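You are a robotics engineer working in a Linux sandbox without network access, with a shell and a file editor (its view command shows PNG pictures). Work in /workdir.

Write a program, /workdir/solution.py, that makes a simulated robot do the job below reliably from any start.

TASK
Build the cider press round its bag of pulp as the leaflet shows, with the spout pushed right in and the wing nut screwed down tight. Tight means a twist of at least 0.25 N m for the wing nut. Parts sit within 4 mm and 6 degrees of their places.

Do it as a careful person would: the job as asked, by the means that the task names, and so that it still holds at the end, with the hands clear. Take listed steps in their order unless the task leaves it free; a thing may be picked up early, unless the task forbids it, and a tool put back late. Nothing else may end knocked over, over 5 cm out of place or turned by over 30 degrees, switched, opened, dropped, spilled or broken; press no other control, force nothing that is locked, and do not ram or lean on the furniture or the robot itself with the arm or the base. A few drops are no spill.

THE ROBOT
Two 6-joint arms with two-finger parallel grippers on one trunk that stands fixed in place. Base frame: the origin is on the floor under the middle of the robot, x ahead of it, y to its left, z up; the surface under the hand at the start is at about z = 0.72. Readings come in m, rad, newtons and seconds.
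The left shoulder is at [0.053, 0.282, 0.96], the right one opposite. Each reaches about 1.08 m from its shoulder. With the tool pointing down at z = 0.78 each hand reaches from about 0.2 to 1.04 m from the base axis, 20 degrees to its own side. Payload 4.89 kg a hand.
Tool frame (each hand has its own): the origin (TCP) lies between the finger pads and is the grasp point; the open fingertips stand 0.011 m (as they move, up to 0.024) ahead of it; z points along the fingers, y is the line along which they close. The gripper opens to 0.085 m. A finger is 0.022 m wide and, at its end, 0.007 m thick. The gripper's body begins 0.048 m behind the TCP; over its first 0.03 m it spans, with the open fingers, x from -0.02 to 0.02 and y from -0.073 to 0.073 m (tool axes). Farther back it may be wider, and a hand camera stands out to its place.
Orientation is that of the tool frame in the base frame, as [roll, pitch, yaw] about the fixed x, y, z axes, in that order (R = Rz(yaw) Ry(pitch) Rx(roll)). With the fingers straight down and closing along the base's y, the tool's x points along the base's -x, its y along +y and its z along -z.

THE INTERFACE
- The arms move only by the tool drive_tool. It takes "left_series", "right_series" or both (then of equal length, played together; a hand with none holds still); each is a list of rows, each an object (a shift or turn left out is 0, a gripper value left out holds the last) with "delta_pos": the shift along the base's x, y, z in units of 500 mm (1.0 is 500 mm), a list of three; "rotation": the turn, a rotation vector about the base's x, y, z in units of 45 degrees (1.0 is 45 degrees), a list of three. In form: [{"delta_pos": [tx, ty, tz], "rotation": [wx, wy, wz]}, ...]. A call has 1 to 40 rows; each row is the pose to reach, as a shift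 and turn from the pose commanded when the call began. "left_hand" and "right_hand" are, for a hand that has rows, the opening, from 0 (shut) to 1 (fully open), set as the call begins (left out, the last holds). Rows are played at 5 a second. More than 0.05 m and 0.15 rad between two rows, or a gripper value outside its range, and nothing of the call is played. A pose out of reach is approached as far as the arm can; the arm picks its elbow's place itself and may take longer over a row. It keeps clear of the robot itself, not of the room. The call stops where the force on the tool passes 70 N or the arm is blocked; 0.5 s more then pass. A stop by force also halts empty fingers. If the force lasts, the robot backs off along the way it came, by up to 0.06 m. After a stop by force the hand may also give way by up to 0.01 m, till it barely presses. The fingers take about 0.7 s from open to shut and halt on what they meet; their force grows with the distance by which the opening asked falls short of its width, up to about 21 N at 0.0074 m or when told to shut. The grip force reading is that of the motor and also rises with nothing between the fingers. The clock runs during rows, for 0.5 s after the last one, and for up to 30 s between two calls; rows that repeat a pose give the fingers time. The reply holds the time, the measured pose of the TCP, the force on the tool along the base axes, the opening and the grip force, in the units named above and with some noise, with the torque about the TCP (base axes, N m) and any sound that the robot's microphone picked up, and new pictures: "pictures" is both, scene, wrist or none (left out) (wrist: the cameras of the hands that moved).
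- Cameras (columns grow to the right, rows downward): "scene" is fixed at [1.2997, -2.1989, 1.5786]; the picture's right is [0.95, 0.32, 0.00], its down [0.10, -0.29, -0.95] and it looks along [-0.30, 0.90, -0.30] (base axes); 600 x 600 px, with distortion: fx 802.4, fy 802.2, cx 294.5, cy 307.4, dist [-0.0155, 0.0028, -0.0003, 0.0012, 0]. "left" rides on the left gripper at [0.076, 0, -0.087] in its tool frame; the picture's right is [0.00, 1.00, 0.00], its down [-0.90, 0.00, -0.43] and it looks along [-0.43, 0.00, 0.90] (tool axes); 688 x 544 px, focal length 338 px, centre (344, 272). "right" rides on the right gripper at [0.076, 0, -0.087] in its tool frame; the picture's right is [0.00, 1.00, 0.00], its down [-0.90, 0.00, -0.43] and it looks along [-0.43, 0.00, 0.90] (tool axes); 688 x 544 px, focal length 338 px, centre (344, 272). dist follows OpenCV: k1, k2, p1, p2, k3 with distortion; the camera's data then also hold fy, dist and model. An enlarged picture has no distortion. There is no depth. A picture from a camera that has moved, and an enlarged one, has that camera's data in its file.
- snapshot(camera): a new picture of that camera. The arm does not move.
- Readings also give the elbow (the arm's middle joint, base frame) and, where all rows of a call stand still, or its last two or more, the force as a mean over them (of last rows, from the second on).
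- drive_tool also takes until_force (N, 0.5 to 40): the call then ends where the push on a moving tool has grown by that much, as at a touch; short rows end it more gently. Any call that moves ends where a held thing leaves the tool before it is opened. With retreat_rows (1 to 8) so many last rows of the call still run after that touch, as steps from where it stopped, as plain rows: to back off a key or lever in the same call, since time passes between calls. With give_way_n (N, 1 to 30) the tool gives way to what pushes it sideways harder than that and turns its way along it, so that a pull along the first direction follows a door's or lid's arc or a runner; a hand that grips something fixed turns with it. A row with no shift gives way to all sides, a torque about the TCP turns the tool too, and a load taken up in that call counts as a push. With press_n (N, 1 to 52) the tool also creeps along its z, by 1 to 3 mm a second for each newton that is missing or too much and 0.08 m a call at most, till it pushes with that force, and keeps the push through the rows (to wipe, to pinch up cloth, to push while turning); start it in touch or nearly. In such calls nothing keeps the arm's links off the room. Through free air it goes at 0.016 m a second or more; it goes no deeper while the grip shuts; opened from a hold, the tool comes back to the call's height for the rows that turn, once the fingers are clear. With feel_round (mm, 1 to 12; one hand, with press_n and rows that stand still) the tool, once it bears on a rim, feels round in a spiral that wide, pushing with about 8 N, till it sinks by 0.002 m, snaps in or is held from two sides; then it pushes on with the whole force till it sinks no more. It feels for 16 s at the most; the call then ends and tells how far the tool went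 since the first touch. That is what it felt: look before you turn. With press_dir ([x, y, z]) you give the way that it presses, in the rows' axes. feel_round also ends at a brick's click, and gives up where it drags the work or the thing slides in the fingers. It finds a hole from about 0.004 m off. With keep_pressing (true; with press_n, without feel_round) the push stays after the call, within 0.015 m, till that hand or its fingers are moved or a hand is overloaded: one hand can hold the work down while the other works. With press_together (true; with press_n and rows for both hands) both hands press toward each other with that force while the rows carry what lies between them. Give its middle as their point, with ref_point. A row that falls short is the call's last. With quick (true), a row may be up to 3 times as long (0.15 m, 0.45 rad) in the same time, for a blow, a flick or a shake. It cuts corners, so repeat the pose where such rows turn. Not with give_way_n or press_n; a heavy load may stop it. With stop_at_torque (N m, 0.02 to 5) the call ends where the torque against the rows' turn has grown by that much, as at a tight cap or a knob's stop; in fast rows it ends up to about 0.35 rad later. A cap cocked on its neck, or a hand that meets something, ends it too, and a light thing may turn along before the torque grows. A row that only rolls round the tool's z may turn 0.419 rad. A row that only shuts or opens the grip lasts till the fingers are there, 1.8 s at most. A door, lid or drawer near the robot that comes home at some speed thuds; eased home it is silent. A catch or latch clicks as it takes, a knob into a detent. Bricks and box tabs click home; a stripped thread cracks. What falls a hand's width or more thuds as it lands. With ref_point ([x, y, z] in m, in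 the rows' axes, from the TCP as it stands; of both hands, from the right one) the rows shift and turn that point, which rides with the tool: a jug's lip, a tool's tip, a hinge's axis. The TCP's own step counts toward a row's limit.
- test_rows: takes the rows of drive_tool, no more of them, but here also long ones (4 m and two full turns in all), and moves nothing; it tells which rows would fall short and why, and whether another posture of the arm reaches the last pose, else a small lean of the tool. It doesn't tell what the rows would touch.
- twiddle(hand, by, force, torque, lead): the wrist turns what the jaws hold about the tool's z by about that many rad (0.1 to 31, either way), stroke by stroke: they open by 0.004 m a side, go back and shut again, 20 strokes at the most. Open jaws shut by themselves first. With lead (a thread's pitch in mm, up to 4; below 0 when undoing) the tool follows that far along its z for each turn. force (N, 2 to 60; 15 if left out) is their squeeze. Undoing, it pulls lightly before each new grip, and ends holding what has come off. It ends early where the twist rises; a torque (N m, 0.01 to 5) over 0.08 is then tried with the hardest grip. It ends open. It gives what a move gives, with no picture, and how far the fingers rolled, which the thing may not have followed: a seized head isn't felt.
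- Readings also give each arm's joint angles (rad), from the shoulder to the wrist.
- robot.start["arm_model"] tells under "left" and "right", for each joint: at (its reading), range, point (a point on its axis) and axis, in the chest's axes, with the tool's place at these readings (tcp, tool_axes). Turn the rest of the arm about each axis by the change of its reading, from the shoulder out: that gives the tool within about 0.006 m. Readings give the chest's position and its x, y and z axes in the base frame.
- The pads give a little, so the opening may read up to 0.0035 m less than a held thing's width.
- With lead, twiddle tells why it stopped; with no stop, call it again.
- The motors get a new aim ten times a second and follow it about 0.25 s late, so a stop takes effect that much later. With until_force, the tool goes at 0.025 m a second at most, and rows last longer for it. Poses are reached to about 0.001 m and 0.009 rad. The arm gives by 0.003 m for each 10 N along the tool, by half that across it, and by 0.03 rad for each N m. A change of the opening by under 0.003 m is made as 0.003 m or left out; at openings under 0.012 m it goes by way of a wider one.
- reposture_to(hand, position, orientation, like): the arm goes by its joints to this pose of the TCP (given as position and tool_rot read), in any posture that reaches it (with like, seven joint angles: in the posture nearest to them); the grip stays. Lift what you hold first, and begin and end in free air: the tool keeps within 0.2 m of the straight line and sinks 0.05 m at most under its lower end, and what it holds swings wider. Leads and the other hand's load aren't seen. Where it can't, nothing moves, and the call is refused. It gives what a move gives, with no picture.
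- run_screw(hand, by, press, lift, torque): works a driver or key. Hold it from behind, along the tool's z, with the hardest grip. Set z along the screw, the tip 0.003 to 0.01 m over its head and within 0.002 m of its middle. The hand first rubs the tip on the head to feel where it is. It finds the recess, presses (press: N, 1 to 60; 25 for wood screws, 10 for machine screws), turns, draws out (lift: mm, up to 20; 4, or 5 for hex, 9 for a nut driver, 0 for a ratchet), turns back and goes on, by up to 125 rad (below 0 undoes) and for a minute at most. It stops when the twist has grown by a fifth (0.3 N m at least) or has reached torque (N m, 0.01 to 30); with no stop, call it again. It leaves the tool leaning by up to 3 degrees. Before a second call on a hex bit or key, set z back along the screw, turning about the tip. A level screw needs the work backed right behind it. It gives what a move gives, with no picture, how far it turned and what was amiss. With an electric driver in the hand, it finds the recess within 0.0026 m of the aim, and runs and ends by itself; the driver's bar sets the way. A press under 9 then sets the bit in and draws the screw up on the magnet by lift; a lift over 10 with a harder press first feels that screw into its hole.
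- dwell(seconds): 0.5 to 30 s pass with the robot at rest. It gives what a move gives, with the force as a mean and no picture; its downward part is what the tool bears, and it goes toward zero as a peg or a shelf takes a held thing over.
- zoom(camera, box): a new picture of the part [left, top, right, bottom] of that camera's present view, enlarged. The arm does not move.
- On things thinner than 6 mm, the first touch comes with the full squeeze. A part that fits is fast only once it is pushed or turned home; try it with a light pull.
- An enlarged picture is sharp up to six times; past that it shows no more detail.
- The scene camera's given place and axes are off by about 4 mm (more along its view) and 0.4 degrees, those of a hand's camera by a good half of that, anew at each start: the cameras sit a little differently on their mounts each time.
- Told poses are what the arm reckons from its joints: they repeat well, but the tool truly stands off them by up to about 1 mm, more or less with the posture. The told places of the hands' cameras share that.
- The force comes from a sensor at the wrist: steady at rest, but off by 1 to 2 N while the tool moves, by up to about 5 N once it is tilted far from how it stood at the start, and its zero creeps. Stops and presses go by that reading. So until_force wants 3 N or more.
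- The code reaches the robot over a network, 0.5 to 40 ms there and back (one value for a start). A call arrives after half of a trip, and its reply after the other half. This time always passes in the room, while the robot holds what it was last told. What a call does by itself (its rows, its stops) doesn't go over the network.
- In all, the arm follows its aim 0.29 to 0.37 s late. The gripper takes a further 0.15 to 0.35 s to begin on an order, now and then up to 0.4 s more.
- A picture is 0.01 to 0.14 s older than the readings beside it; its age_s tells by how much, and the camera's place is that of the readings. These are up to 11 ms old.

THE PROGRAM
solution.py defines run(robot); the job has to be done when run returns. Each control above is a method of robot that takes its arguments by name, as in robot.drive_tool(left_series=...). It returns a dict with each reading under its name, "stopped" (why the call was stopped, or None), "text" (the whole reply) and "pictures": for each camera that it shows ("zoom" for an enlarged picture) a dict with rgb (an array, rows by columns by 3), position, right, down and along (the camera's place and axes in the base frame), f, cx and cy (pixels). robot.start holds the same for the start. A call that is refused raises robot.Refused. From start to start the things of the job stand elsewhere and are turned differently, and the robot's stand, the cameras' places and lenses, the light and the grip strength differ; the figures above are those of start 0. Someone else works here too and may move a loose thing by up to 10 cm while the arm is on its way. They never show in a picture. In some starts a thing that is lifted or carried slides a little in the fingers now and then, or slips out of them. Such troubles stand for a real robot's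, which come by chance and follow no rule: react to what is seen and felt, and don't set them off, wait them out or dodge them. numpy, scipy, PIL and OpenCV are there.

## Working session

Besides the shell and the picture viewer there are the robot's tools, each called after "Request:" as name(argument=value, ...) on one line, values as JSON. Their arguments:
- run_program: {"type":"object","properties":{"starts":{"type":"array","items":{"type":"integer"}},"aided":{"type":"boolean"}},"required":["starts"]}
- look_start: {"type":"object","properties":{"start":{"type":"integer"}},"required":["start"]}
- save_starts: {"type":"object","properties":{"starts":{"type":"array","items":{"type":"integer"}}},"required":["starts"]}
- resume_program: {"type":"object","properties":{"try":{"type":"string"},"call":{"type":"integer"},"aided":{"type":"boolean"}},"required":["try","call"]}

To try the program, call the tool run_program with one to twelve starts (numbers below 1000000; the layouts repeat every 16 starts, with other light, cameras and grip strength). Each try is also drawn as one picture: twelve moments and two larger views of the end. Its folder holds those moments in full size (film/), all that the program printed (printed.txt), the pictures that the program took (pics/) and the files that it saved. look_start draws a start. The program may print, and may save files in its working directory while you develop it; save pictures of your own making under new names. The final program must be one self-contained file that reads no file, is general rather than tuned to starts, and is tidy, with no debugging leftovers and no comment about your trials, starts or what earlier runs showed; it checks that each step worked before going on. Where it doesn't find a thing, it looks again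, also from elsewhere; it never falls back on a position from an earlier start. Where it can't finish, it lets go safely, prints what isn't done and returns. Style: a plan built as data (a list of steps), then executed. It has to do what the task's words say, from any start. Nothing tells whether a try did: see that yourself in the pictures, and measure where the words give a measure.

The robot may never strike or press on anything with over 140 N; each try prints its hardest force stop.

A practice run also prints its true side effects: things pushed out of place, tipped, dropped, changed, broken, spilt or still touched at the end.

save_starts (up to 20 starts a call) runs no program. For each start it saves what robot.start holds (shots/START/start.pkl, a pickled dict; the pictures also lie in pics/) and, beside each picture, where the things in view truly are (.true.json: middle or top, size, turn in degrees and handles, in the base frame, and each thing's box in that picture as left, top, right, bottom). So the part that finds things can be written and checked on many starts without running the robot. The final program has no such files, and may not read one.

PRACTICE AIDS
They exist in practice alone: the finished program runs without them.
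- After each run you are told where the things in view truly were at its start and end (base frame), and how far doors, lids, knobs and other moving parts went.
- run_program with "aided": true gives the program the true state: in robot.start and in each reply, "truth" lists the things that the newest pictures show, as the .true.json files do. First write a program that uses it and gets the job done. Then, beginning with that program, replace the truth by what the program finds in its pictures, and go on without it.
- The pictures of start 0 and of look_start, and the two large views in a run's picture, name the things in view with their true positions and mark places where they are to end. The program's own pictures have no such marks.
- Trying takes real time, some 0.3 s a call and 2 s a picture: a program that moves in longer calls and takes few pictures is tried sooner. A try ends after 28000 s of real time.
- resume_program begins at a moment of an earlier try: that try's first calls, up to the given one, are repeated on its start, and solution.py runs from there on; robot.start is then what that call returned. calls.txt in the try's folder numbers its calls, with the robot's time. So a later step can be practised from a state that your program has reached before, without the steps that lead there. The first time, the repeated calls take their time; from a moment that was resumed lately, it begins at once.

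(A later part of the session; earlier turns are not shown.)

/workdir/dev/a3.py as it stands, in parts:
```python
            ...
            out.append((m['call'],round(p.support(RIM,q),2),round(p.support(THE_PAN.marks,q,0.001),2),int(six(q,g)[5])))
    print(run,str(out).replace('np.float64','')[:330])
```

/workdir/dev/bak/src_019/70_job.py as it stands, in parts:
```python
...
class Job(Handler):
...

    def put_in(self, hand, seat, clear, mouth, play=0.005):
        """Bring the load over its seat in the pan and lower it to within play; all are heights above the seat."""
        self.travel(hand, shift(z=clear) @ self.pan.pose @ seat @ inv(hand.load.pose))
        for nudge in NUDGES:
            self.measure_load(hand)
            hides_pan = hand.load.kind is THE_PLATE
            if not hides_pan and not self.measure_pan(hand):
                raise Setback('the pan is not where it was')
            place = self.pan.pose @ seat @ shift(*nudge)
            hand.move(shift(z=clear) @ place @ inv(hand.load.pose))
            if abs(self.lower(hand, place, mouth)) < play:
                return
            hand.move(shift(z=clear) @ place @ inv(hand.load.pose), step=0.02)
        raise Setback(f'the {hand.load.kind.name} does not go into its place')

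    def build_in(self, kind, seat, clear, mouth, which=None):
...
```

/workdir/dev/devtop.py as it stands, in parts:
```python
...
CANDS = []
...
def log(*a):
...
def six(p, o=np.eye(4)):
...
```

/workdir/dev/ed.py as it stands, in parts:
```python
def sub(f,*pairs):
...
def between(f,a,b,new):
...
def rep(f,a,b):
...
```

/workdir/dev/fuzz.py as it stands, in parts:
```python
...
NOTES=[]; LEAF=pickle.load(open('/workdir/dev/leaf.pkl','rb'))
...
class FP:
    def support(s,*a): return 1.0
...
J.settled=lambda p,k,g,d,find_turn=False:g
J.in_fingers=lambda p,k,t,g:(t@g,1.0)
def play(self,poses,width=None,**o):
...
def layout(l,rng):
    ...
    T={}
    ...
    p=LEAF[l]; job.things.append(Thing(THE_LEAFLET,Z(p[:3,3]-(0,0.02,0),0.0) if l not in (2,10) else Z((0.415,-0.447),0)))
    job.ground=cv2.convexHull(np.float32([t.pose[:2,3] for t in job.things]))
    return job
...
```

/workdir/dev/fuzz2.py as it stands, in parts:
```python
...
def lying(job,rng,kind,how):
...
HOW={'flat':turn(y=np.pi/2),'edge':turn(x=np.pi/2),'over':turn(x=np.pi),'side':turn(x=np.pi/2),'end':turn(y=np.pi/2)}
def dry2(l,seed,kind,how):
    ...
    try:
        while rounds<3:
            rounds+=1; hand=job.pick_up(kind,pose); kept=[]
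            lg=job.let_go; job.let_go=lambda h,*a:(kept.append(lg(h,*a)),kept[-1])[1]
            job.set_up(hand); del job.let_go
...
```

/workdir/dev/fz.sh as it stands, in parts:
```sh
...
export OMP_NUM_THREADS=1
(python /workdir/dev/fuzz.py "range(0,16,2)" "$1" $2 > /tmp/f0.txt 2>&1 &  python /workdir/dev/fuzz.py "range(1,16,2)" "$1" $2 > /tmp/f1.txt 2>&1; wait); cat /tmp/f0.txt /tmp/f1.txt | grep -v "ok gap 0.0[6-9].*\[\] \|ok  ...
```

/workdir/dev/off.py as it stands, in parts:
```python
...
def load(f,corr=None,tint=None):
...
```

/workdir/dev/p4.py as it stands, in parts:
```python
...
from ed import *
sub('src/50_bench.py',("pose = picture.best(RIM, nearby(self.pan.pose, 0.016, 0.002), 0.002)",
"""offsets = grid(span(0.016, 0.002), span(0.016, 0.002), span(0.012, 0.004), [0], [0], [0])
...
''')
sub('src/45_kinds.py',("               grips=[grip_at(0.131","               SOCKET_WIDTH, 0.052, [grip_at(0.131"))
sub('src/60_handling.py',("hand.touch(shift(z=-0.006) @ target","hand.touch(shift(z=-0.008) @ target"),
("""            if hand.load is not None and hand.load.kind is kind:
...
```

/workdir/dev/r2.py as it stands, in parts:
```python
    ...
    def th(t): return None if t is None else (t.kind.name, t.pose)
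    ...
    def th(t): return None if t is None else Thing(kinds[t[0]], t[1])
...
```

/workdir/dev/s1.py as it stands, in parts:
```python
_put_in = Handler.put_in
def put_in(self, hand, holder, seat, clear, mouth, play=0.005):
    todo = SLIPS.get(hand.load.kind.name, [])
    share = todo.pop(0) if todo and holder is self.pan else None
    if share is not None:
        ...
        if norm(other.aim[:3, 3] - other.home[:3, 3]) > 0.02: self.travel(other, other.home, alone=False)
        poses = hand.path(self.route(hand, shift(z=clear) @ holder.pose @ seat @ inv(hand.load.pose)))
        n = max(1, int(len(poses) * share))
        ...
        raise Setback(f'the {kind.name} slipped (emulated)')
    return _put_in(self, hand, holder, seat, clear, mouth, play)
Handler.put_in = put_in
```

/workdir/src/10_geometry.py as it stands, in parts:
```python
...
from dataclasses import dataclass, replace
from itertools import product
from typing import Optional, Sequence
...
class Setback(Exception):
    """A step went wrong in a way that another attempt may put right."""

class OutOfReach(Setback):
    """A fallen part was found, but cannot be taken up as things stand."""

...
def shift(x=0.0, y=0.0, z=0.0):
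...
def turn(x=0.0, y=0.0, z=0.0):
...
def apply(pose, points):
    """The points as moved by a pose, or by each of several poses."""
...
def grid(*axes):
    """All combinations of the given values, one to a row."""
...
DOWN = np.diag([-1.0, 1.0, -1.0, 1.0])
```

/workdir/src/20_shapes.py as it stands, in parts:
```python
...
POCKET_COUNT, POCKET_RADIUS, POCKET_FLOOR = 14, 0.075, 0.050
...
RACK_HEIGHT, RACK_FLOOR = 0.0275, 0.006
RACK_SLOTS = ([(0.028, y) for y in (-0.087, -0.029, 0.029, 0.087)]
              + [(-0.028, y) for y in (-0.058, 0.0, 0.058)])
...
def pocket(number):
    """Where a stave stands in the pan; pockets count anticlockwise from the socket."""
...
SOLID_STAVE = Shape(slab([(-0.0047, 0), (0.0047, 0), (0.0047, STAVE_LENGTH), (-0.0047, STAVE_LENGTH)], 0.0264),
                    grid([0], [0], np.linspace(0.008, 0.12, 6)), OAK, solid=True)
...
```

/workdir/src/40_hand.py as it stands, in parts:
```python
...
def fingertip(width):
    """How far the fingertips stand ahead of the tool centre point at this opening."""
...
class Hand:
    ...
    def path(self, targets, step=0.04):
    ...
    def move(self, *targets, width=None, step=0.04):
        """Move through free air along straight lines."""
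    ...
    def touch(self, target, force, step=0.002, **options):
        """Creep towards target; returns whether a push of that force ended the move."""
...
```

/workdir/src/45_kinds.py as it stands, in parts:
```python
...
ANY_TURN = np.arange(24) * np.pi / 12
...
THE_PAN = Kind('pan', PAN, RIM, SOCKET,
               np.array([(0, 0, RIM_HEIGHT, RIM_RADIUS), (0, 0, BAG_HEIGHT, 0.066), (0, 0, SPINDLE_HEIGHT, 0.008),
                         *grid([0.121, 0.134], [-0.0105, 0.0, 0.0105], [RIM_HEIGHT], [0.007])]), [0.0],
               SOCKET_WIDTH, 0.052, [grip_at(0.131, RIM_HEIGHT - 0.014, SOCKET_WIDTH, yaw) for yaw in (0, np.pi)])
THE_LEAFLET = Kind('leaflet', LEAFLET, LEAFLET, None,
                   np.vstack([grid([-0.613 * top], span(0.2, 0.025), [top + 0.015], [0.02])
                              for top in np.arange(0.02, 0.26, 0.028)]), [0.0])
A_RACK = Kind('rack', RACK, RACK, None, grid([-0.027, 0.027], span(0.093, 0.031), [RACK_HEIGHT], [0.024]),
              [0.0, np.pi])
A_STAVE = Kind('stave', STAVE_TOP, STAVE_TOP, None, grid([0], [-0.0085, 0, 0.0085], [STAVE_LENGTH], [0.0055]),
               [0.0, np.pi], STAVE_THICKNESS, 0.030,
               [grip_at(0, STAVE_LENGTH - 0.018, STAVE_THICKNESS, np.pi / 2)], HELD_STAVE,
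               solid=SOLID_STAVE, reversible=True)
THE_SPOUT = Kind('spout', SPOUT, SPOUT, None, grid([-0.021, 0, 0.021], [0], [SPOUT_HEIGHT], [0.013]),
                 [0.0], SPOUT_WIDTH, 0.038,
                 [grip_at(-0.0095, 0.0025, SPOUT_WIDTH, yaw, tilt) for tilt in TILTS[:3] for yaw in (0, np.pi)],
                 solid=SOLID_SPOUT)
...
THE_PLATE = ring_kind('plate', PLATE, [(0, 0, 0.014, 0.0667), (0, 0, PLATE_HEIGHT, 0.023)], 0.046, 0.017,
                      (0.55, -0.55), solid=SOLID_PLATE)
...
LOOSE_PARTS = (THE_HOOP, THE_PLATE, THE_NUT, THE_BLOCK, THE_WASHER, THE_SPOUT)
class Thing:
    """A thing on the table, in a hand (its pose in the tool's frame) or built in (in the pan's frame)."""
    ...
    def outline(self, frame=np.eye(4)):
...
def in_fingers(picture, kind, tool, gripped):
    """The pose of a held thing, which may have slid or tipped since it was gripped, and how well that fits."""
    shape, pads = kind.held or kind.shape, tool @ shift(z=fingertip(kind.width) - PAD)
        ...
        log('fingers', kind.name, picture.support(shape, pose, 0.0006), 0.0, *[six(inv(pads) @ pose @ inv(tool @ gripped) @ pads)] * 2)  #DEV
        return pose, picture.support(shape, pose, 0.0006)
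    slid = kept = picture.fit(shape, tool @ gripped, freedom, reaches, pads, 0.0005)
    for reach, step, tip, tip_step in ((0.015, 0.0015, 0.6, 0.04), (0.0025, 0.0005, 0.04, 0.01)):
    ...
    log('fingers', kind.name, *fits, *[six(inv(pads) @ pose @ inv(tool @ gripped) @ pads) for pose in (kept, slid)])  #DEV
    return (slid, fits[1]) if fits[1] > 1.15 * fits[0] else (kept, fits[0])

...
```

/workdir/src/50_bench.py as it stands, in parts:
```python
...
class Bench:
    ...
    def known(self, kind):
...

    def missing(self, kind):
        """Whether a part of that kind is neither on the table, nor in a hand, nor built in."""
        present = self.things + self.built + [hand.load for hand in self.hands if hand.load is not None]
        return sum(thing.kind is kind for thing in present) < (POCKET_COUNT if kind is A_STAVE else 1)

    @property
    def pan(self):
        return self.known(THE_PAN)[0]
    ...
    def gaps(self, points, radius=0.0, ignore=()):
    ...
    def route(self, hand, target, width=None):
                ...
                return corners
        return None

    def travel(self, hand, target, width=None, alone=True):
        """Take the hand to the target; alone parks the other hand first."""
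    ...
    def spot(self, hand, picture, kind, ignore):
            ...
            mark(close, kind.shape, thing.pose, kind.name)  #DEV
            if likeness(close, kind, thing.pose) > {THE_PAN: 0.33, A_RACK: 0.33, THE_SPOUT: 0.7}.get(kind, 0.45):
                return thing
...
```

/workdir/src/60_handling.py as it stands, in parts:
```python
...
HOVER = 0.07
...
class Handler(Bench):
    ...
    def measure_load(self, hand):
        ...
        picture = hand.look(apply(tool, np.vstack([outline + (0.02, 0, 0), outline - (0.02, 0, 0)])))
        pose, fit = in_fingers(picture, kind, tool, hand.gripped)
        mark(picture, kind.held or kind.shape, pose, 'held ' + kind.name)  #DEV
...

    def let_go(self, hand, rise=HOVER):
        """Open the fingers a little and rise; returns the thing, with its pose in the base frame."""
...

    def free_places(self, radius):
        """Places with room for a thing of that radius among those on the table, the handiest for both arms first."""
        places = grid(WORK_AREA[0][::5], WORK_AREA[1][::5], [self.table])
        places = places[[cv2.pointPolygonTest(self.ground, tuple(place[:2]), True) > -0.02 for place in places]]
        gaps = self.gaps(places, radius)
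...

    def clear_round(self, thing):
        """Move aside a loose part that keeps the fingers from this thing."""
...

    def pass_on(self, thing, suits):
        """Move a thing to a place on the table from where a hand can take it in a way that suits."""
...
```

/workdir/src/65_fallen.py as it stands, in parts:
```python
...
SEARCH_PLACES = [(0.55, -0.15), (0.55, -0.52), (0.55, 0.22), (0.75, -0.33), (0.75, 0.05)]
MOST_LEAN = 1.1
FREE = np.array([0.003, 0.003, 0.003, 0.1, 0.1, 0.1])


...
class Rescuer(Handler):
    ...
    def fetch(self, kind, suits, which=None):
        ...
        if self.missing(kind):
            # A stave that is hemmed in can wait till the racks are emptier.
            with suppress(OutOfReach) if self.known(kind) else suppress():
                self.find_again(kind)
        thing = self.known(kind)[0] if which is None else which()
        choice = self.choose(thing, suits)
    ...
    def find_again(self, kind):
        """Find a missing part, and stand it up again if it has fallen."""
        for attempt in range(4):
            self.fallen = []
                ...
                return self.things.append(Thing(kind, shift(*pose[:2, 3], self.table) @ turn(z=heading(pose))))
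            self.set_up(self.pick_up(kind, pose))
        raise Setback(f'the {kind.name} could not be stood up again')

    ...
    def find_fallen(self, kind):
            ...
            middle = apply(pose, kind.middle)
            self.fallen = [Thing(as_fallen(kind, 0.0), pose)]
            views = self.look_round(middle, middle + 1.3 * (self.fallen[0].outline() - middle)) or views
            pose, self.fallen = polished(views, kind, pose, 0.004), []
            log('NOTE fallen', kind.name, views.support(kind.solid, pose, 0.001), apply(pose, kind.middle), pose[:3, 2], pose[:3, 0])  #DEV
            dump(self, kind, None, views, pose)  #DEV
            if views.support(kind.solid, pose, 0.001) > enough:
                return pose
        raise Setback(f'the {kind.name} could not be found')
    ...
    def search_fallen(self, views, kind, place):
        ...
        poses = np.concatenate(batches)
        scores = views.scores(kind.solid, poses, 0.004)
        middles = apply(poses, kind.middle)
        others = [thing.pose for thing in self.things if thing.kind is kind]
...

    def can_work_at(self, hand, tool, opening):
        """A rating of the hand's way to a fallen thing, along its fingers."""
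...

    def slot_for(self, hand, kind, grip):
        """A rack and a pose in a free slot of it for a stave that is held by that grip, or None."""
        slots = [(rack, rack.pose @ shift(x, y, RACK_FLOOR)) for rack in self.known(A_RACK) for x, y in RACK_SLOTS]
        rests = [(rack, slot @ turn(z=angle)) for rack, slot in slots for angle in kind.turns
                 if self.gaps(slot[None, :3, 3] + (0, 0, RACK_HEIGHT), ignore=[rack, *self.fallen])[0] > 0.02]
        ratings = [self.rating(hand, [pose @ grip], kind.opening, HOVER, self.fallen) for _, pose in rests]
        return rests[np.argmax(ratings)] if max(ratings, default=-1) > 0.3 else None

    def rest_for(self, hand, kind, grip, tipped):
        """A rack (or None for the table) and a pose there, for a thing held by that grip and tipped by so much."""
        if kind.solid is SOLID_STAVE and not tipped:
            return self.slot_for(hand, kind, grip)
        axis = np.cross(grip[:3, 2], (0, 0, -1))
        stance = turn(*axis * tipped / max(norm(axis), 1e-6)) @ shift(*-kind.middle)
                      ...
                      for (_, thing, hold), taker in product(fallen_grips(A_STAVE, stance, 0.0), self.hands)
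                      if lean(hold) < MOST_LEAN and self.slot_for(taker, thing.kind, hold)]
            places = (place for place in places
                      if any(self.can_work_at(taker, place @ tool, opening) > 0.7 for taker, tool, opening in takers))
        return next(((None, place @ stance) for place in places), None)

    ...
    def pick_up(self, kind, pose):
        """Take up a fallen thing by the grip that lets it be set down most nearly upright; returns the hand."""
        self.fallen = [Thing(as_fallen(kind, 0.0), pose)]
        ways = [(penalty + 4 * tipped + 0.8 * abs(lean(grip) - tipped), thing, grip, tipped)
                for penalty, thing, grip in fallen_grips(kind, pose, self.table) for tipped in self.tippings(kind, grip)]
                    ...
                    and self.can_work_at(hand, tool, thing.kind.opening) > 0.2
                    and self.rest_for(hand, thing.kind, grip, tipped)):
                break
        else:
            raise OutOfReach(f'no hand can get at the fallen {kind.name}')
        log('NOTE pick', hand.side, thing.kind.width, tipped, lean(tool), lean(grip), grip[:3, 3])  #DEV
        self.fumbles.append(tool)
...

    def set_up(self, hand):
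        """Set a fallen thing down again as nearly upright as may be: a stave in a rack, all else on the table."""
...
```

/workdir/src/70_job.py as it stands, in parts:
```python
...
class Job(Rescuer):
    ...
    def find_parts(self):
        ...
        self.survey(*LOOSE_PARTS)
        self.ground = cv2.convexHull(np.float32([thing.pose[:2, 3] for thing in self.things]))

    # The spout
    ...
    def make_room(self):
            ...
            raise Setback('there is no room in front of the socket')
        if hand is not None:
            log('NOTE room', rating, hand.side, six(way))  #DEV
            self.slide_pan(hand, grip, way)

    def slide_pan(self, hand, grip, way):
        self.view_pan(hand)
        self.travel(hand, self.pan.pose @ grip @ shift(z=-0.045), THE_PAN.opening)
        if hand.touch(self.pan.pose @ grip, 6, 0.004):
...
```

```bash
cd /workdir && python - <<'E'
import sys; sys.path.insert(0,'dev')
from ed import *
rep('50_bench.py',"{THE_PAN: 0.33, A_RACK: 0.33, THE_SPOUT: 0.7}","{THE_PAN: 0.33, THE_SPOUT: 0.7}")
# in_fingers returns the pose only
rep('45_kinds.py','''since it was gripped, and how well that fits."""''','''since it was gripped."""''')
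rep('45_kinds.py',"        return pose, picture.support(shape, pose, 0.0006)\n","        return pose\n")
rep('45_kinds.py',"    return (slid, fits[1]) if fits[1] > 1.15 * fits[0] else (kept, fits[0])","    return slid if fits[1] > 1.15 * fits[0] else kept")
rep('60_handling.py',"pose, fit = in_fingers(","pose = in_fingers(")
sub('dev/fuzz.py',("J.in_fingers=lambda p,k,t,g:(t@g,1.0)","J.in_fingers=lambda p,k,t,g:t@g"))
between('src/65_fallen.py',"        scores = views.scores(kind.solid, poses, 0.004)\n        middles","    def can_work_at",'''        scores, middles = views.scores(kind.solid, poses, 0.004), apply(poses, kind.middle)
        others = [thing.pose for thing in self.known(kind)]
        others += [self.pan.pose @ thing.pose for thing in self.built if thing.kind is kind]
        taken = np.vstack([np.empty((0, 3))] + [apply(other, kind.solid.faces) for other in others])

        def is_new(poses):
            return cdist(apply(poses, kind.middle), taken).min(1, initial=1.0) > 0.015

        scores, found = scores * is_new(poses), []
        while len(found) < 12 and scores.max() > 0:
            best = scores.argmax()
            found.append(polished(views, kind, poses[best], 0.006))
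            CANDS.append((scores[best], views.support(kind.solid, found[-1], 0.001), found[-1]))  #DEV
            scores[(norm(middles - middles[best], axis=1) < 0.02) & (poses[:, :3, 2] @ poses[best, :3, 2] > 0.8)] = 0
        return max((pose for pose in found if is_new(pose[None])[0]),
                   key=lambda pose: views.support(kind.solid, pose, 0.001), default=None)

''')
between('src/65_fallen.py',"    def set_up(",None,'''    def stand_in_slot(self, hand, slot):
        """Feel for a rack's slot with a stave that is held across its width; returns whether it went in."""
        above = [shift(z=RACK_HEIGHT + 0.006) @ slot @ shift(offset) @ inv(hand.load.pose) for offset in SLOT_OFFSETS]
        self.travel(hand, above[0])
        for offset, tool in zip(SLOT_OFFSETS, above):
            hand.move(tool)
            if self.lower(hand, slot @ shift(offset), RACK_HEIGHT - RACK_FLOOR) < 0.009:
                return True
            hand.move(tool, step=0.02)
        return False

    def set_up(self, hand):
        """Set a fallen thing down again as nearly upright as may be: a stave in a rack, all else on the table."""
        kind, grip = hand.load.kind, inv(hand.load.pose)
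        for tipped in self.tippings(kind, grip):
            pose = self.rest_for(hand, kind, grip, tipped)
            if pose is None:
                continue
            log('NOTE rest', tipped, six(pose))  #DEV
            if tipped or kind.solid is not SOLID_STAVE:
                self.travel(hand, shift(z=0.04) @ pose @ grip)
                hand.touch(shift(z=-0.02) @ pose @ grip, 4)
            elif not self.stand_in_slot(hand, pose):
                continue
            self.let_go(hand)
            return
        raise Setback(f'there is no free place for the {kind.name}')


''')
rep('65_fallen.py',"MOST_LEAN = 1.1\n","MOST_LEAN = 1.1\nSLOT_OFFSETS = (0.0, 0.004, -0.004, 0.008, -0.008)\n")
between('src/65_fallen.py',"    def slot_for(","        axis = np.cross",'''    def slot_for(self, hand, kind, grip):
        """A pose in a free slot of a rack for a stave that is held by that grip, or None."""
        slots = [(rack, rack.pose @ shift(x, y, RACK_FLOOR)) for rack in self.known(A_RACK) for x, y in RACK_SLOTS]
        rests = [slot @ turn(z=angle) for rack, slot in slots for angle in kind.turns
                 if self.gaps(slot[None, :3, 3] + (0, 0, RACK_HEIGHT), ignore=[rack, *self.fallen])[0] > 0.02]
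        ratings = [self.rating(hand, [pose @ grip], kind.opening, HOVER, self.fallen) for pose in rests]
        return rests[np.argmax(ratings)] if max(ratings, default=-1) > 0.3 else None

    def rest_for(self, hand, kind, grip, tipped):
        """A pose in which to set down a thing that is held by that grip, tipped by so much, or None."""
        if kind.solid is SOLID_STAVE and not tipped:
            return self.slot_for(hand, kind, grip)
''')
rep('65_fallen.py',"if lean(hold) < MOST_LEAN and self.slot_for(taker, thing.kind, hold)]","if lean(hold) < MOST_LEAN and self.slot_for(taker, thing.kind, hold) is not None]")
rep('65_fallen.py',"return next(((None, place @ stance) for place in places), None)","return next((place @ stance for place in places), None)")
rep('65_fallen.py',"and self.rest_for(hand, thing.kind, grip, tipped)):","and self.rest_for(hand, thing.kind, grip, tipped) is not None):")
rep('65_fallen.py','''set down most nearly upright; returns the hand."""
        self.fallen = [Thing(as_fallen(kind, 0.0), pose)]
''','''set down most nearly upright.

        Returns the hand, or None if no hand can get at it.
        """
''')
rep('65_fallen.py',"            raise OutOfReach(f'no hand can get at the fallen {kind.name}')\n","            return None\n")
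rep('65_fallen.py',"            self.set_up(self.pick_up(kind, pose))\n","""            self.fallen = [Thing(as_fallen(kind, 0.0), pose)]
            hand = self.pick_up(kind, pose)
            if hand is None:
                self.drag_out(self.fallen[0])
            else:
                self.set_up(hand)
""")
rep('65_fallen.py',"for attempt in range(4):","for attempt in range(6):")
# dragging
between('src/60_handling.py',"    def clear_round(","    def pass_on(",'''    def ways_into_the_open(self, thing):
        """Level shifts, the shortest first, along which a thing can slide to where there is room round it."""
        points = apply(thing.pose, thing.kind.solid.outline[:, :3])

        def touching(way):
            return (self.gaps(points + way, ignore=[thing]) <= 0).sum()

        for length, bearing in product(np.arange(0.03, 0.22, 0.02), ANY_TURN):
            way = turn(z=bearing)[:3, 0] * length
            if (self.gaps(points + way, ignore=[thing]).min() > 0.03 and self.on_table((points + way).mean(0))
                    and all(touching(way * share) <= touching(0.0) for share in np.linspace(0.1, 0.9, 9))):
                yield way

    def drag_out(self, thing):
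        """Draw a thing that is hemmed in into the open, with the shut fingertips pressed on top of it."""
        kind = thing.kind
        top = apply(thing.pose, kind.solid.outline[:, :3])[:, 2].max()
        spots = sorted([kind.middle, *kind.solid.faces], key=lambda spot: norm(spot - kind.middle))
        hands = [hand for hand in self.hands if hand.load is None]
        stances = [turn(*lean) @ turn(z=yaw) @ DOWN @ shift(z=-fingertip(0))
                   for lean in [(0, 0), (0.3, 0), (-0.3, 0), (0, 0.3), (0, -0.3)] for yaw in ANY_TURN[::3]]
        ways = list(islice(self.ways_into_the_open(thing), 4))
        for spot, way, hand, stance in product(spots, ways, hands, stances):
            tool = shift(*apply(thing.pose, spot)[:2], top) @ stance
            if self.rating(hand, [shift(*way * share) @ tool for share in (0, 0.3, 0.6, 1)], 0.0, HOVER, [thing]) > 0:
                break
        else:
            raise OutOfReach(f'no hand can get at the {kind.name}')
        log('NOTE drag', kind.name, hand.side, way, spot, six(stance @ inv(DOWN)))  #DEV
        self.travel(hand, shift(z=HOVER) @ tool, 0.0)
        hand.move(shift(z=0.015) @ tool)
        if hand.touch(shift(z=self.table + 0.002 - top) @ tool, 4):
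            hand.play(hand.way(hand.aim, shift(*way) @ hand.aim, 0.006), press_n=5, press_dir=[0, 0, -1])
            hand.aim = hand.tool
        self.last_seen = hand.tool[:3, 3]
        hand.move(shift(z=HOVER) @ hand.aim)

    def clear_round(self, thing):
        """Move aside a loose part that keeps the fingers from this thing, or else draw the thing out."""
        for part in sorted(self.things, key=lambda part: norm(part.pose[:2, 3] - thing.pose[:2, 3])):
            if part.kind in LOOSE_PARTS and 0 < norm(part.pose[:2, 3] - thing.pose[:2, 3]) < part.kind.radius + 0.1:
                pick = self.choose(part, anywhere)
                if pick.rating > 0:
                    log('NOTE clear', part.kind.name)  #DEV
                    self.take(part, pick)
                    return self.put_on_table(pick.hand, self.free_pose(pick.hand))
        self.last_seen = thing.pose[:3, 3]
        try:
            if thing.kind in LOOSE_PARTS:
                self.drag_out(thing)
        finally:
            self.things.remove(thing)
        raise Setback(f'the {thing.kind.name} was hemmed in')

''')
rep('60_handling.py','''    def free_places(self, radius):''','''    def on_table(self, place):
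        """Whether the place is about among those where things stood at first, and so safely on the table."""
        return cv2.pointPolygonTest(self.ground, tuple(place[:2]), True) > -0.02

    def free_places(self, radius):''')
rep('60_handling.py',"places = places[[cv2.pointPolygonTest(self.ground, tuple(place[:2]), True) > -0.02 for place in places]]","places = places[[self.on_table(place) for place in places]]")
rep('10_geometry.py',"from itertools import product","from itertools import islice, product")
rep('10_geometry.py','"""A fallen part was found, but cannot be taken up as things stand."""','"""A part was found, but cannot be taken up as things stand."""')
sub('dev/fuzz2.py',("            rounds+=1; hand=job.pick_up(kind,pose); kept=[]\n","""            rounds+=1; job.fallen=[Thing(as_fallen(kind,0.0),pose)]; hand=job.pick_up(kind,pose); kept=[]
            if hand is None:
                job.drag_out(job.fallen[0]); pose=shift(*NOTES[-1][3])@pose if NOTES[-1][0]=='NOTE drag' else shift(*[n for n in NOTES if n[0]=='NOTE drag'][-1][3])@pose; res+=' dragged'; continue
"""),("while rounds<3","while rounds<4"))
E
grep -n "put_in(" src/*.py; head -c 300 src/70_job.py
export OMP_NUM_THREADS=1; (timeout 550 python dev/fuzz2.py "range(0,8)" "range(4)" A_STAVE flat > /tmp/fa.txt 2>&1 & timeout 550 python dev/fuzz2.py "range(8,16)" "range(4)" A_STAVE flat > /tmp/fb.txt 2>&1; wait); cat /tmp/fa.txt /tmp/fb.txt | grep -c " ok "; cat /tmp/fa.txt /tmp/fb.txt | grep -v " ok rounds [12]" | cut -c1-220
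```

```text
src/60_handling.py:137:    def put_in(self, hand, holder, seat, clear, mouth, play=0.005):
src/70_job.py:223:        self.put_in(hand, self.pan, seat, clear, mouth)
src/70_job.py:312:        self.put_in(hand, self.pan, inv(self.pan.pose) @ top, 0.025, 0.005, 0.003)
# ---------------------------------------------------------------------------------------------
# The steps of the leaflet
# ---------------------------------------------------------------------------------------------

SPOUT_SEAT = shift(SOCKET_MOUTH + SPOUT_LENGTH / 2 - SOCKET_DEPTH, 0, SPOUT_FLOO62
4 2 stave flat [ 0.61 -0.48] gap 0.009 ok dragged rounds 2 [['right', 0.03, 0.0, 0.52, 1.05]] [] 1s
6 1 stave flat [ 0.44 -0.39] gap 0.010 ok dragged dragged dragged dragged rounds 4 [] [] 281s
10 2 stave flat [ 0.47 -0.4 ] gap 0.006 FAIL no hand can get at the stave rounds 1 [] [] 1s
11 1 stave flat [0.4  0.28] gap 0.026 FAIL no hand can get at the stave rounds 1 [] [] 32s
11 2 stave flat [0.47 0.14] gap 0.011 ok dragged rounds 2 [['left', 0.03, 0.0, 0.52, 1.05]] [] 1s
14 1 stave flat [ 0.43 -0.26] gap 0.027 ok dragged dragged dragged dragged rounds 4 [] [] 239s
15 2 stave flat [ 0.55 -0.08] gap 0.012 ok dragged dragged dragged dragged rounds 4 [] [] 151s
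```

```bash
cd /workdir && cat > dev/c7.py <<'E'
import sys; sys.path.insert(0,'/workdir/dev')
from fuzz2 import *
for l,seed in eval(sys.argv[1]):
  for late in (0,1):
    kind=A_STAVE; rng=np.random.default_rng(seed*100+l); job=layout(l,rng)
    job.things.remove(job.known(THE_SPOUT)[0]); job.built.append(Thing(THE_SPOUT,SPOUT_SEAT))
    n=rng.integers(13)
    for k in range(n): job.things.remove(job.stave_for(k)); job.built.append(Thing(A_STAVE,pocket(k)))
    pose,gap=lying(job,rng,kind,HOW['flat']); job.fallen=[Thing(as_fallen(kind,0.0),pose)]
    if late:
        for k in range(n,13): job.things.remove(job.known(A_STAVE)[0]); job.built.append(Thing(A_STAVE,pocket(k)))
    for h in job.hands: h.move(h.home)
    G=[(h,th,g) for _,th,g in fallen_grips(kind,pose,job.table) for h in job.hands if job.can_work_at(h,th.pose@g,th.kind.opening)>0.2]
    t=time.time(); NOTES.clear(); h=job.pick_up(kind,pose); d=None
    if h is None:
        try: job.drag_out(job.fallen[0]); d='drag'
        except Setback: d='no drag %d'%len(list(job.ways_into_the_open(job.fallen[0])))
    print(l,seed,'built',13 if late else n,'grips',[(h.side[0],round(lean(g),2)) for h,_,g in G][:8],'picked',h is not None,d,'%.0fs'%(time.time()-t),flush=True)
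E
export OMP_NUM_THREADS=1; (python dev/c7.py "[(6,1),(10,2),(15,2)]" > /tmp/fa.txt 2>&1 & python dev/c7.py "[(11,1),(14,1)]" > /tmp/fb.txt 2>&1; wait); cat /tmp/fa.txt /tmp/fb.txt | sed 's/np.float64//g' | cut -c1-220
```

```text
6 1 built 0 grips [('l', (1.31)), ('r', (1.31)), ('l', (1.31)), ('r', (1.31)), ('l', (1.05)), ('r', (1.05)), ('l', (1.05)), ('r', (1.05))] picked False drag 27s
6 1 built 13 grips [('r', (2.09)), ('r', (2.09)), ('r', (1.83)), ('r', (1.83)), ('l', (1.57)), ('r', (1.57)), ('l', (1.57)), ('r', (1.57))] picked True None 0s
10 2 built 8 grips [] picked False no drag 0 1s
10 2 built 13 grips [] picked False no drag 0 1s
15 2 built 0 grips [('l', (2.62)), ('l', (2.36)), ('l', (2.36)), ('l', (1.57)), ('l', (1.57)), ('r', (1.57)), ('l', (1.31)), ('l', (1.31))] picked False drag 25s
15 2 built 13 grips [('l', (2.62)), ('l', (2.36)), ('l', (2.36)), ('l', (1.57)), ('l', (1.57)), ('r', (1.57)), ('l', (1.31)), ('l', (1.31))] picked True None 0s
11 1 built 2 grips [('l', (2.36)), ('l', (2.09)), ('l', (2.09)), ('l', (2.09)), ('l', (2.09)), ('l', (1.83)), ('l', (1.83)), ('r', (1.83))] picked False no drag 0 32s
11 1 built 13 grips [('l', (2.09)), ('l', (2.09)), ('l', (1.83)), ('r', (1.83)), ('l', (1.83)), ('r', (1.83)), ('r', (1.57)), ('r', (1.57))] picked True None 0s
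14 1 built 1 grips [('r', (1.57)), ('l', (1.31)), ('r', (1.31))] picked False drag 5s
14 1 built 13 grips [('r', (1.57)), ('r', (1.57)), ('l', (1.31)), ('r', (1.31)), ('l', (1.31)), ('r', (1.31)), ('r', (1.05)), ('r', (1.05))] picked True None 0s
```

```bash
cd /workdir && python - <<'E'
import sys; sys.path.insert(0,'dev')
from ed import *
between('src/10_geometry.py','class OutOfReach','# ------','')
rep('60_handling.py','OutOfReach','Setback')
rep('65_fallen.py',"""            # A stave that is hemmed in can wait till the racks are emptier.
            with suppress(OutOfReach) if self.known(kind) else suppress():
                self.find_again(kind)
""","""            self.find_again(kind)
""")
rep('65_fallen.py',"""            if hand is None:
                self.drag_out(self.fallen[0])
            else:
                self.set_up(hand)
""","""            if hand is not None:
                self.set_up(hand)
            elif self.known(kind):    # A stave can wait till the racks are empty.
                return
            else:
                self.drag_out(self.fallen[0])
""")
between('src/50_bench.py',"    def missing(","    @property\n    def pan",'''    def missing(self, kind):
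        """Whether a part of that kind has to be looked for; one that is known to lie fallen can wait to the last."""
        present = self.things + self.built + [hand.load for hand in self.hands if hand.load is not None]
        present += self.fallen if self.known(kind) else []
        return sum(thing.kind.name == kind.name for thing in present) < (POCKET_COUNT if kind is A_STAVE else 1)

''')
rep('70_job.py',"""        self.ground = cv2.convexHull(np.float32([thing.pose[:2, 3] for thing in self.things]))
""","""        places = [thing.pose[:3, 3] for thing in self.things]
        places += list(apply(self.known(THE_LEAFLET)[0].pose, grid([0.03], [-0.2, 0.2], [0.0])))
        self.ground = cv2.convexHull(np.float32(places)[:, :2].copy())
""")
sub('dev/fuzz.py',("job.ground=cv2.convexHull(np.float32([t.pose[:2,3] for t in job.things]))","job.ground=cv2.convexHull(np.float32([t.pose[:2,3] for t in job.things]+list(apply(job.known(THE_LEAFLET)[0].pose,grid([0.03],[-0.2,0.2],[0.0]))[:,:2])))"))
# put_in only ever serves the pan now
between('src/60_handling.py',"    def put_in(","    def let_go(",'''    def put_in(self, hand, seat, clear, mouth, play=0.005):
        """Bring the load over its seat in the pan and lower it to within play; all are heights above the seat."""
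        self.travel(hand, shift(z=clear) @ self.pan.pose @ seat @ inv(hand.load.pose))
        for nudge in NUDGES:
            self.measure_load(hand)
            if hand.load.kind is not THE_PLATE:
                self.measure_pan(hand)
            place = self.pan.pose @ seat @ shift(*nudge)
            hand.move(shift(z=clear) @ place @ inv(hand.load.pose))
            if abs(self.lower(hand, place, mouth)) < play:
                return
            hand.move(shift(z=clear) @ place @ inv(hand.load.pose), step=0.02)
        raise Setback(f'the {hand.load.kind.name} does not go into its place')

''')
rep('70_job.py',"self.put_in(hand, self.pan, ","self.put_in(hand, ")
sub('dev/s1.py',("def put_in(self, hand, holder, seat,","def put_in(self, hand, seat,"),(" if todo and holder is self.pan else"," if todo else"),("holder.pose","self.pan.pose"),("_put_in(self, hand, holder, seat","_put_in(self, hand, seat"))
E
export OMP_NUM_THREADS=1; python dev/c7.py "[(10,2)]" | sed 's/np.float64//g' | cut -c1-200; dev/fz.sh "[0]"
cat > dev/s1a.py <<'E'
SLIPS = {'stave': [None, 0.45, None, None, None, 0.65, None, None, 0.35, None, None, None, 0.55, None, None, 0.4]}
PLAN = PLAN[:21]
E
python dev/resume.py 025_start23 7 dev/s1.py dev/s1a.py
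```

```text
10 2 built 8 grips [] picked False drag 1s
10 2 built 13 grips [] picked False drag 1s
2 0 None None ok gap 0.111 [['NOTE room', 1.0158884331802807, 'left', [0.0, 0.0, 0.0, 0.0, 0.0, 150.0]]] 18s
4 0 None None ok gap 0.076 [['brace', -0.2, 0.89]] 16s
5 0 None None ok gap 0.089 [['relay', 'spout']] 17s
7 0 None None ok gap 0.075 [['relay', 'spout']] 24s
15 0 None None ok gap 0.083 [['NOTE room', 0.9676958797651597, 'right', [0.0, 0.0, 0.0, 0.0, 0.0, -150.0]], ['relay', 'wing nut']] 15s
16
2288 lines
025_start23 7 109 stand stave 1 in its pocket
```

```bash
cd /workdir && ls && ls dev src && wc -l src/*.py solution.py && cat dev/s1a.py && cat dev/s1.py | head -80
```

```text
dev
pics
runs
shots
solution.py
src
start0
dev:
a1.py
a2.py
a3.py
a4.py
bak
base0.py
build.py
c1.py
c2.py
c3.py
c4.py
c5.py
c6.py
c7.py
d1.py
d1a.py
d2.py
d3.py
devtop.py
e1.py
e2.py
e3.py
e4.py
e5.py
ed.py
f1.py
f2.py
f3.py
fuzz.py
fuzz2.py
fz.sh
g1.py
g2.py
g3.py
gl.py
h1.py
h2.py
h3.py
k1.py
l1.py
l2.py
lay.py
leaf.pkl
lw.py
meas.py
mont.py
o1.py
o2.py
o3.py
off.py
offjob.py
p1.py
p2.py
p3.py
p4.py
p5.py
pan0.pkl
pos.pkl
prof.pkl
q1.py
r1.py
r2.py
resume.py
s1.py
s1a.py
show.py
st.py
starts
sum.py
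t1.py
t2.py
t3.py
t4.py
t5.py
v1.pkl
v1.py
v1_0.pkl
v1_1.pkl
v1b.py
v2.py
x1.py
x2.py
x3.py

src:
10_geometry.py
20_shapes.py
30_vision.py
40_hand.py
45_kinds.py
50_bench.py
60_handling.py
65_fallen.py
70_job.py
    90 src/10_geometry.py
   195 src/20_shapes.py
   236 src/30_vision.py
   214 src/40_hand.py
   174 src/45_kinds.py
   272 src/50_bench.py
   260 src/60_handling.py
   333 src/65_fallen.py
   403 src/70_job.py
  2288 solution.py
  4465 total
SLIPS = {'stave': [None, 0.45, None, None, None, 0.65, None, None, 0.35, None, None, None, 0.55, None, None, 0.4]}
PLAN = PLAN[:21]
_put_in = Handler.put_in
def put_in(self, hand, seat, clear, mouth, play=0.005):
    todo = SLIPS.get(hand.load.kind.name, [])
    share = todo.pop(0) if todo else None
    if share is not None:
        other = self.other(hand)
        if norm(other.aim[:3, 3] - other.home[:3, 3]) > 0.02: self.travel(other, other.home, alone=False)
        poses = hand.path(self.route(hand, shift(z=clear) @ self.pan.pose @ seat @ inv(hand.load.pose)))
        n = max(1, int(len(poses) * share))
        hand.play(poses[1:n + 1]); kind = hand.load.kind; load, hand.load = hand.load, None
        hand.play((poses[n + 1:] + [poses[-1]] * 3)[:3], 0.085); hand.rest(0.0); hand.load = load
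        log('NOTE drop', kind.name, hand.tool[:3, 3])
        raise Setback(f'the {kind.name} slipped (emulated)')
    return _put_in(self, hand, seat, clear, mouth, play)
Handler.put_in = put_in
```

Request:
resume_program(try="025_start23", call=109)

```text
start 23: the program ran to its end; ended at 2211 s after 870 calls; force stops 0; side effects: none; picture: runs/028_start23/film.png
truly, at the start (base frame, m): press pan middle [0.568, -0.161, 0.84], turned -74.0 degrees; oak stave middle [0.539, -0.526, 0.79], turned -163.0 degrees; oak stave middle [0.522, -0.47, 0.79], turned -163.0 degrees; oak stave middle [0.505, -0.415, 0.79], turned -163.0 degrees; oak stave middle [0.488, -0.359, 0.79], turned -163.0 degrees; oak stave middle [0.477, -0.514, 0.79], turned -163.0 degrees; oak stave middle [0.46, -0.459, 0.79], turned -163.0 degrees; oak stave middle [0.443, -0.404, 0.79], turned -163.0 degrees; oak stave middle [0.451, 0.056, 0.79], turned 178.0 degrees; oak stave middle [0.453, 0.114, 0.79], turned 178.0 degrees; oak stave middle [0.454, 0.172, 0.79], turned 178.0 degrees; oak stave middle [0.456, 0.23, 0.79], turned 178.0 degrees; oak stave middle [0.396, 0.087, 0.79], turned 178.0 degrees; oak stave middle [0.398, 0.145, 0.79], turned 178.0 degrees; oak stave middle [0.399, 0.203, 0.79], turned 178.0 degrees; basket hoop middle [0.705, -0.628, 0.741], turned -24.0 degrees
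truly, at the end (base frame, m): press pan middle [0.572, -0.16, 0.84], turned -74.0 degrees; oak stave middle [0.518, -0.192, 0.834], turned -151.0 degrees; oak stave middle [0.54, -0.217, 0.834], turned -126.0 degrees; oak stave middle [0.571, -0.23, 0.834], turned -100.0 degrees; oak stave middle [0.605, -0.228, 0.834], turned -74.0 degrees; oak stave middle [0.515, -0.127, 0.834], turned -23.0 degrees; oak stave middle [0.653, -0.186, 0.834], turned 157.0 degrees; oak stave middle [0.509, -0.16, 0.834], turned 3.0 degrees; oak stave middle [0.634, -0.212, 0.834], turned 132.0 degrees; oak stave middle [0.597, -0.082, 0.834], turned 80.0 degrees; oak stave middle [0.659, -0.153, 0.834], turned -177.0 degrees; oak stave middle [0.534, -0.1, 0.834], turned -48.0 degrees; oak stave middle [0.564, -0.084, 0.834], turned -74.0 degrees; oak stave middle [0.628, -0.095, 0.834], turned 54.0 degrees; oak stave middle [0.65, -0.121, 0.834], turned 29.0 degrees; basket hoop middle [0.705, -0.628, 0.741], turned -24.0 degrees
Setback while trying to stand stave 2 in its pocket: the stave slipped (emulated).
Setback while trying to stand stave 5 in its pocket: the stave slipped (emulated).
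Setback while trying to stand stave 7 in its pocket: the stave slipped (emulated).
Setback while trying to stand stave 10 in its pocket: the stave slipped (emulated).
Setback while trying to stand stave 12 in its pocket: the stave slipped (emulated).
ALL DONE
```

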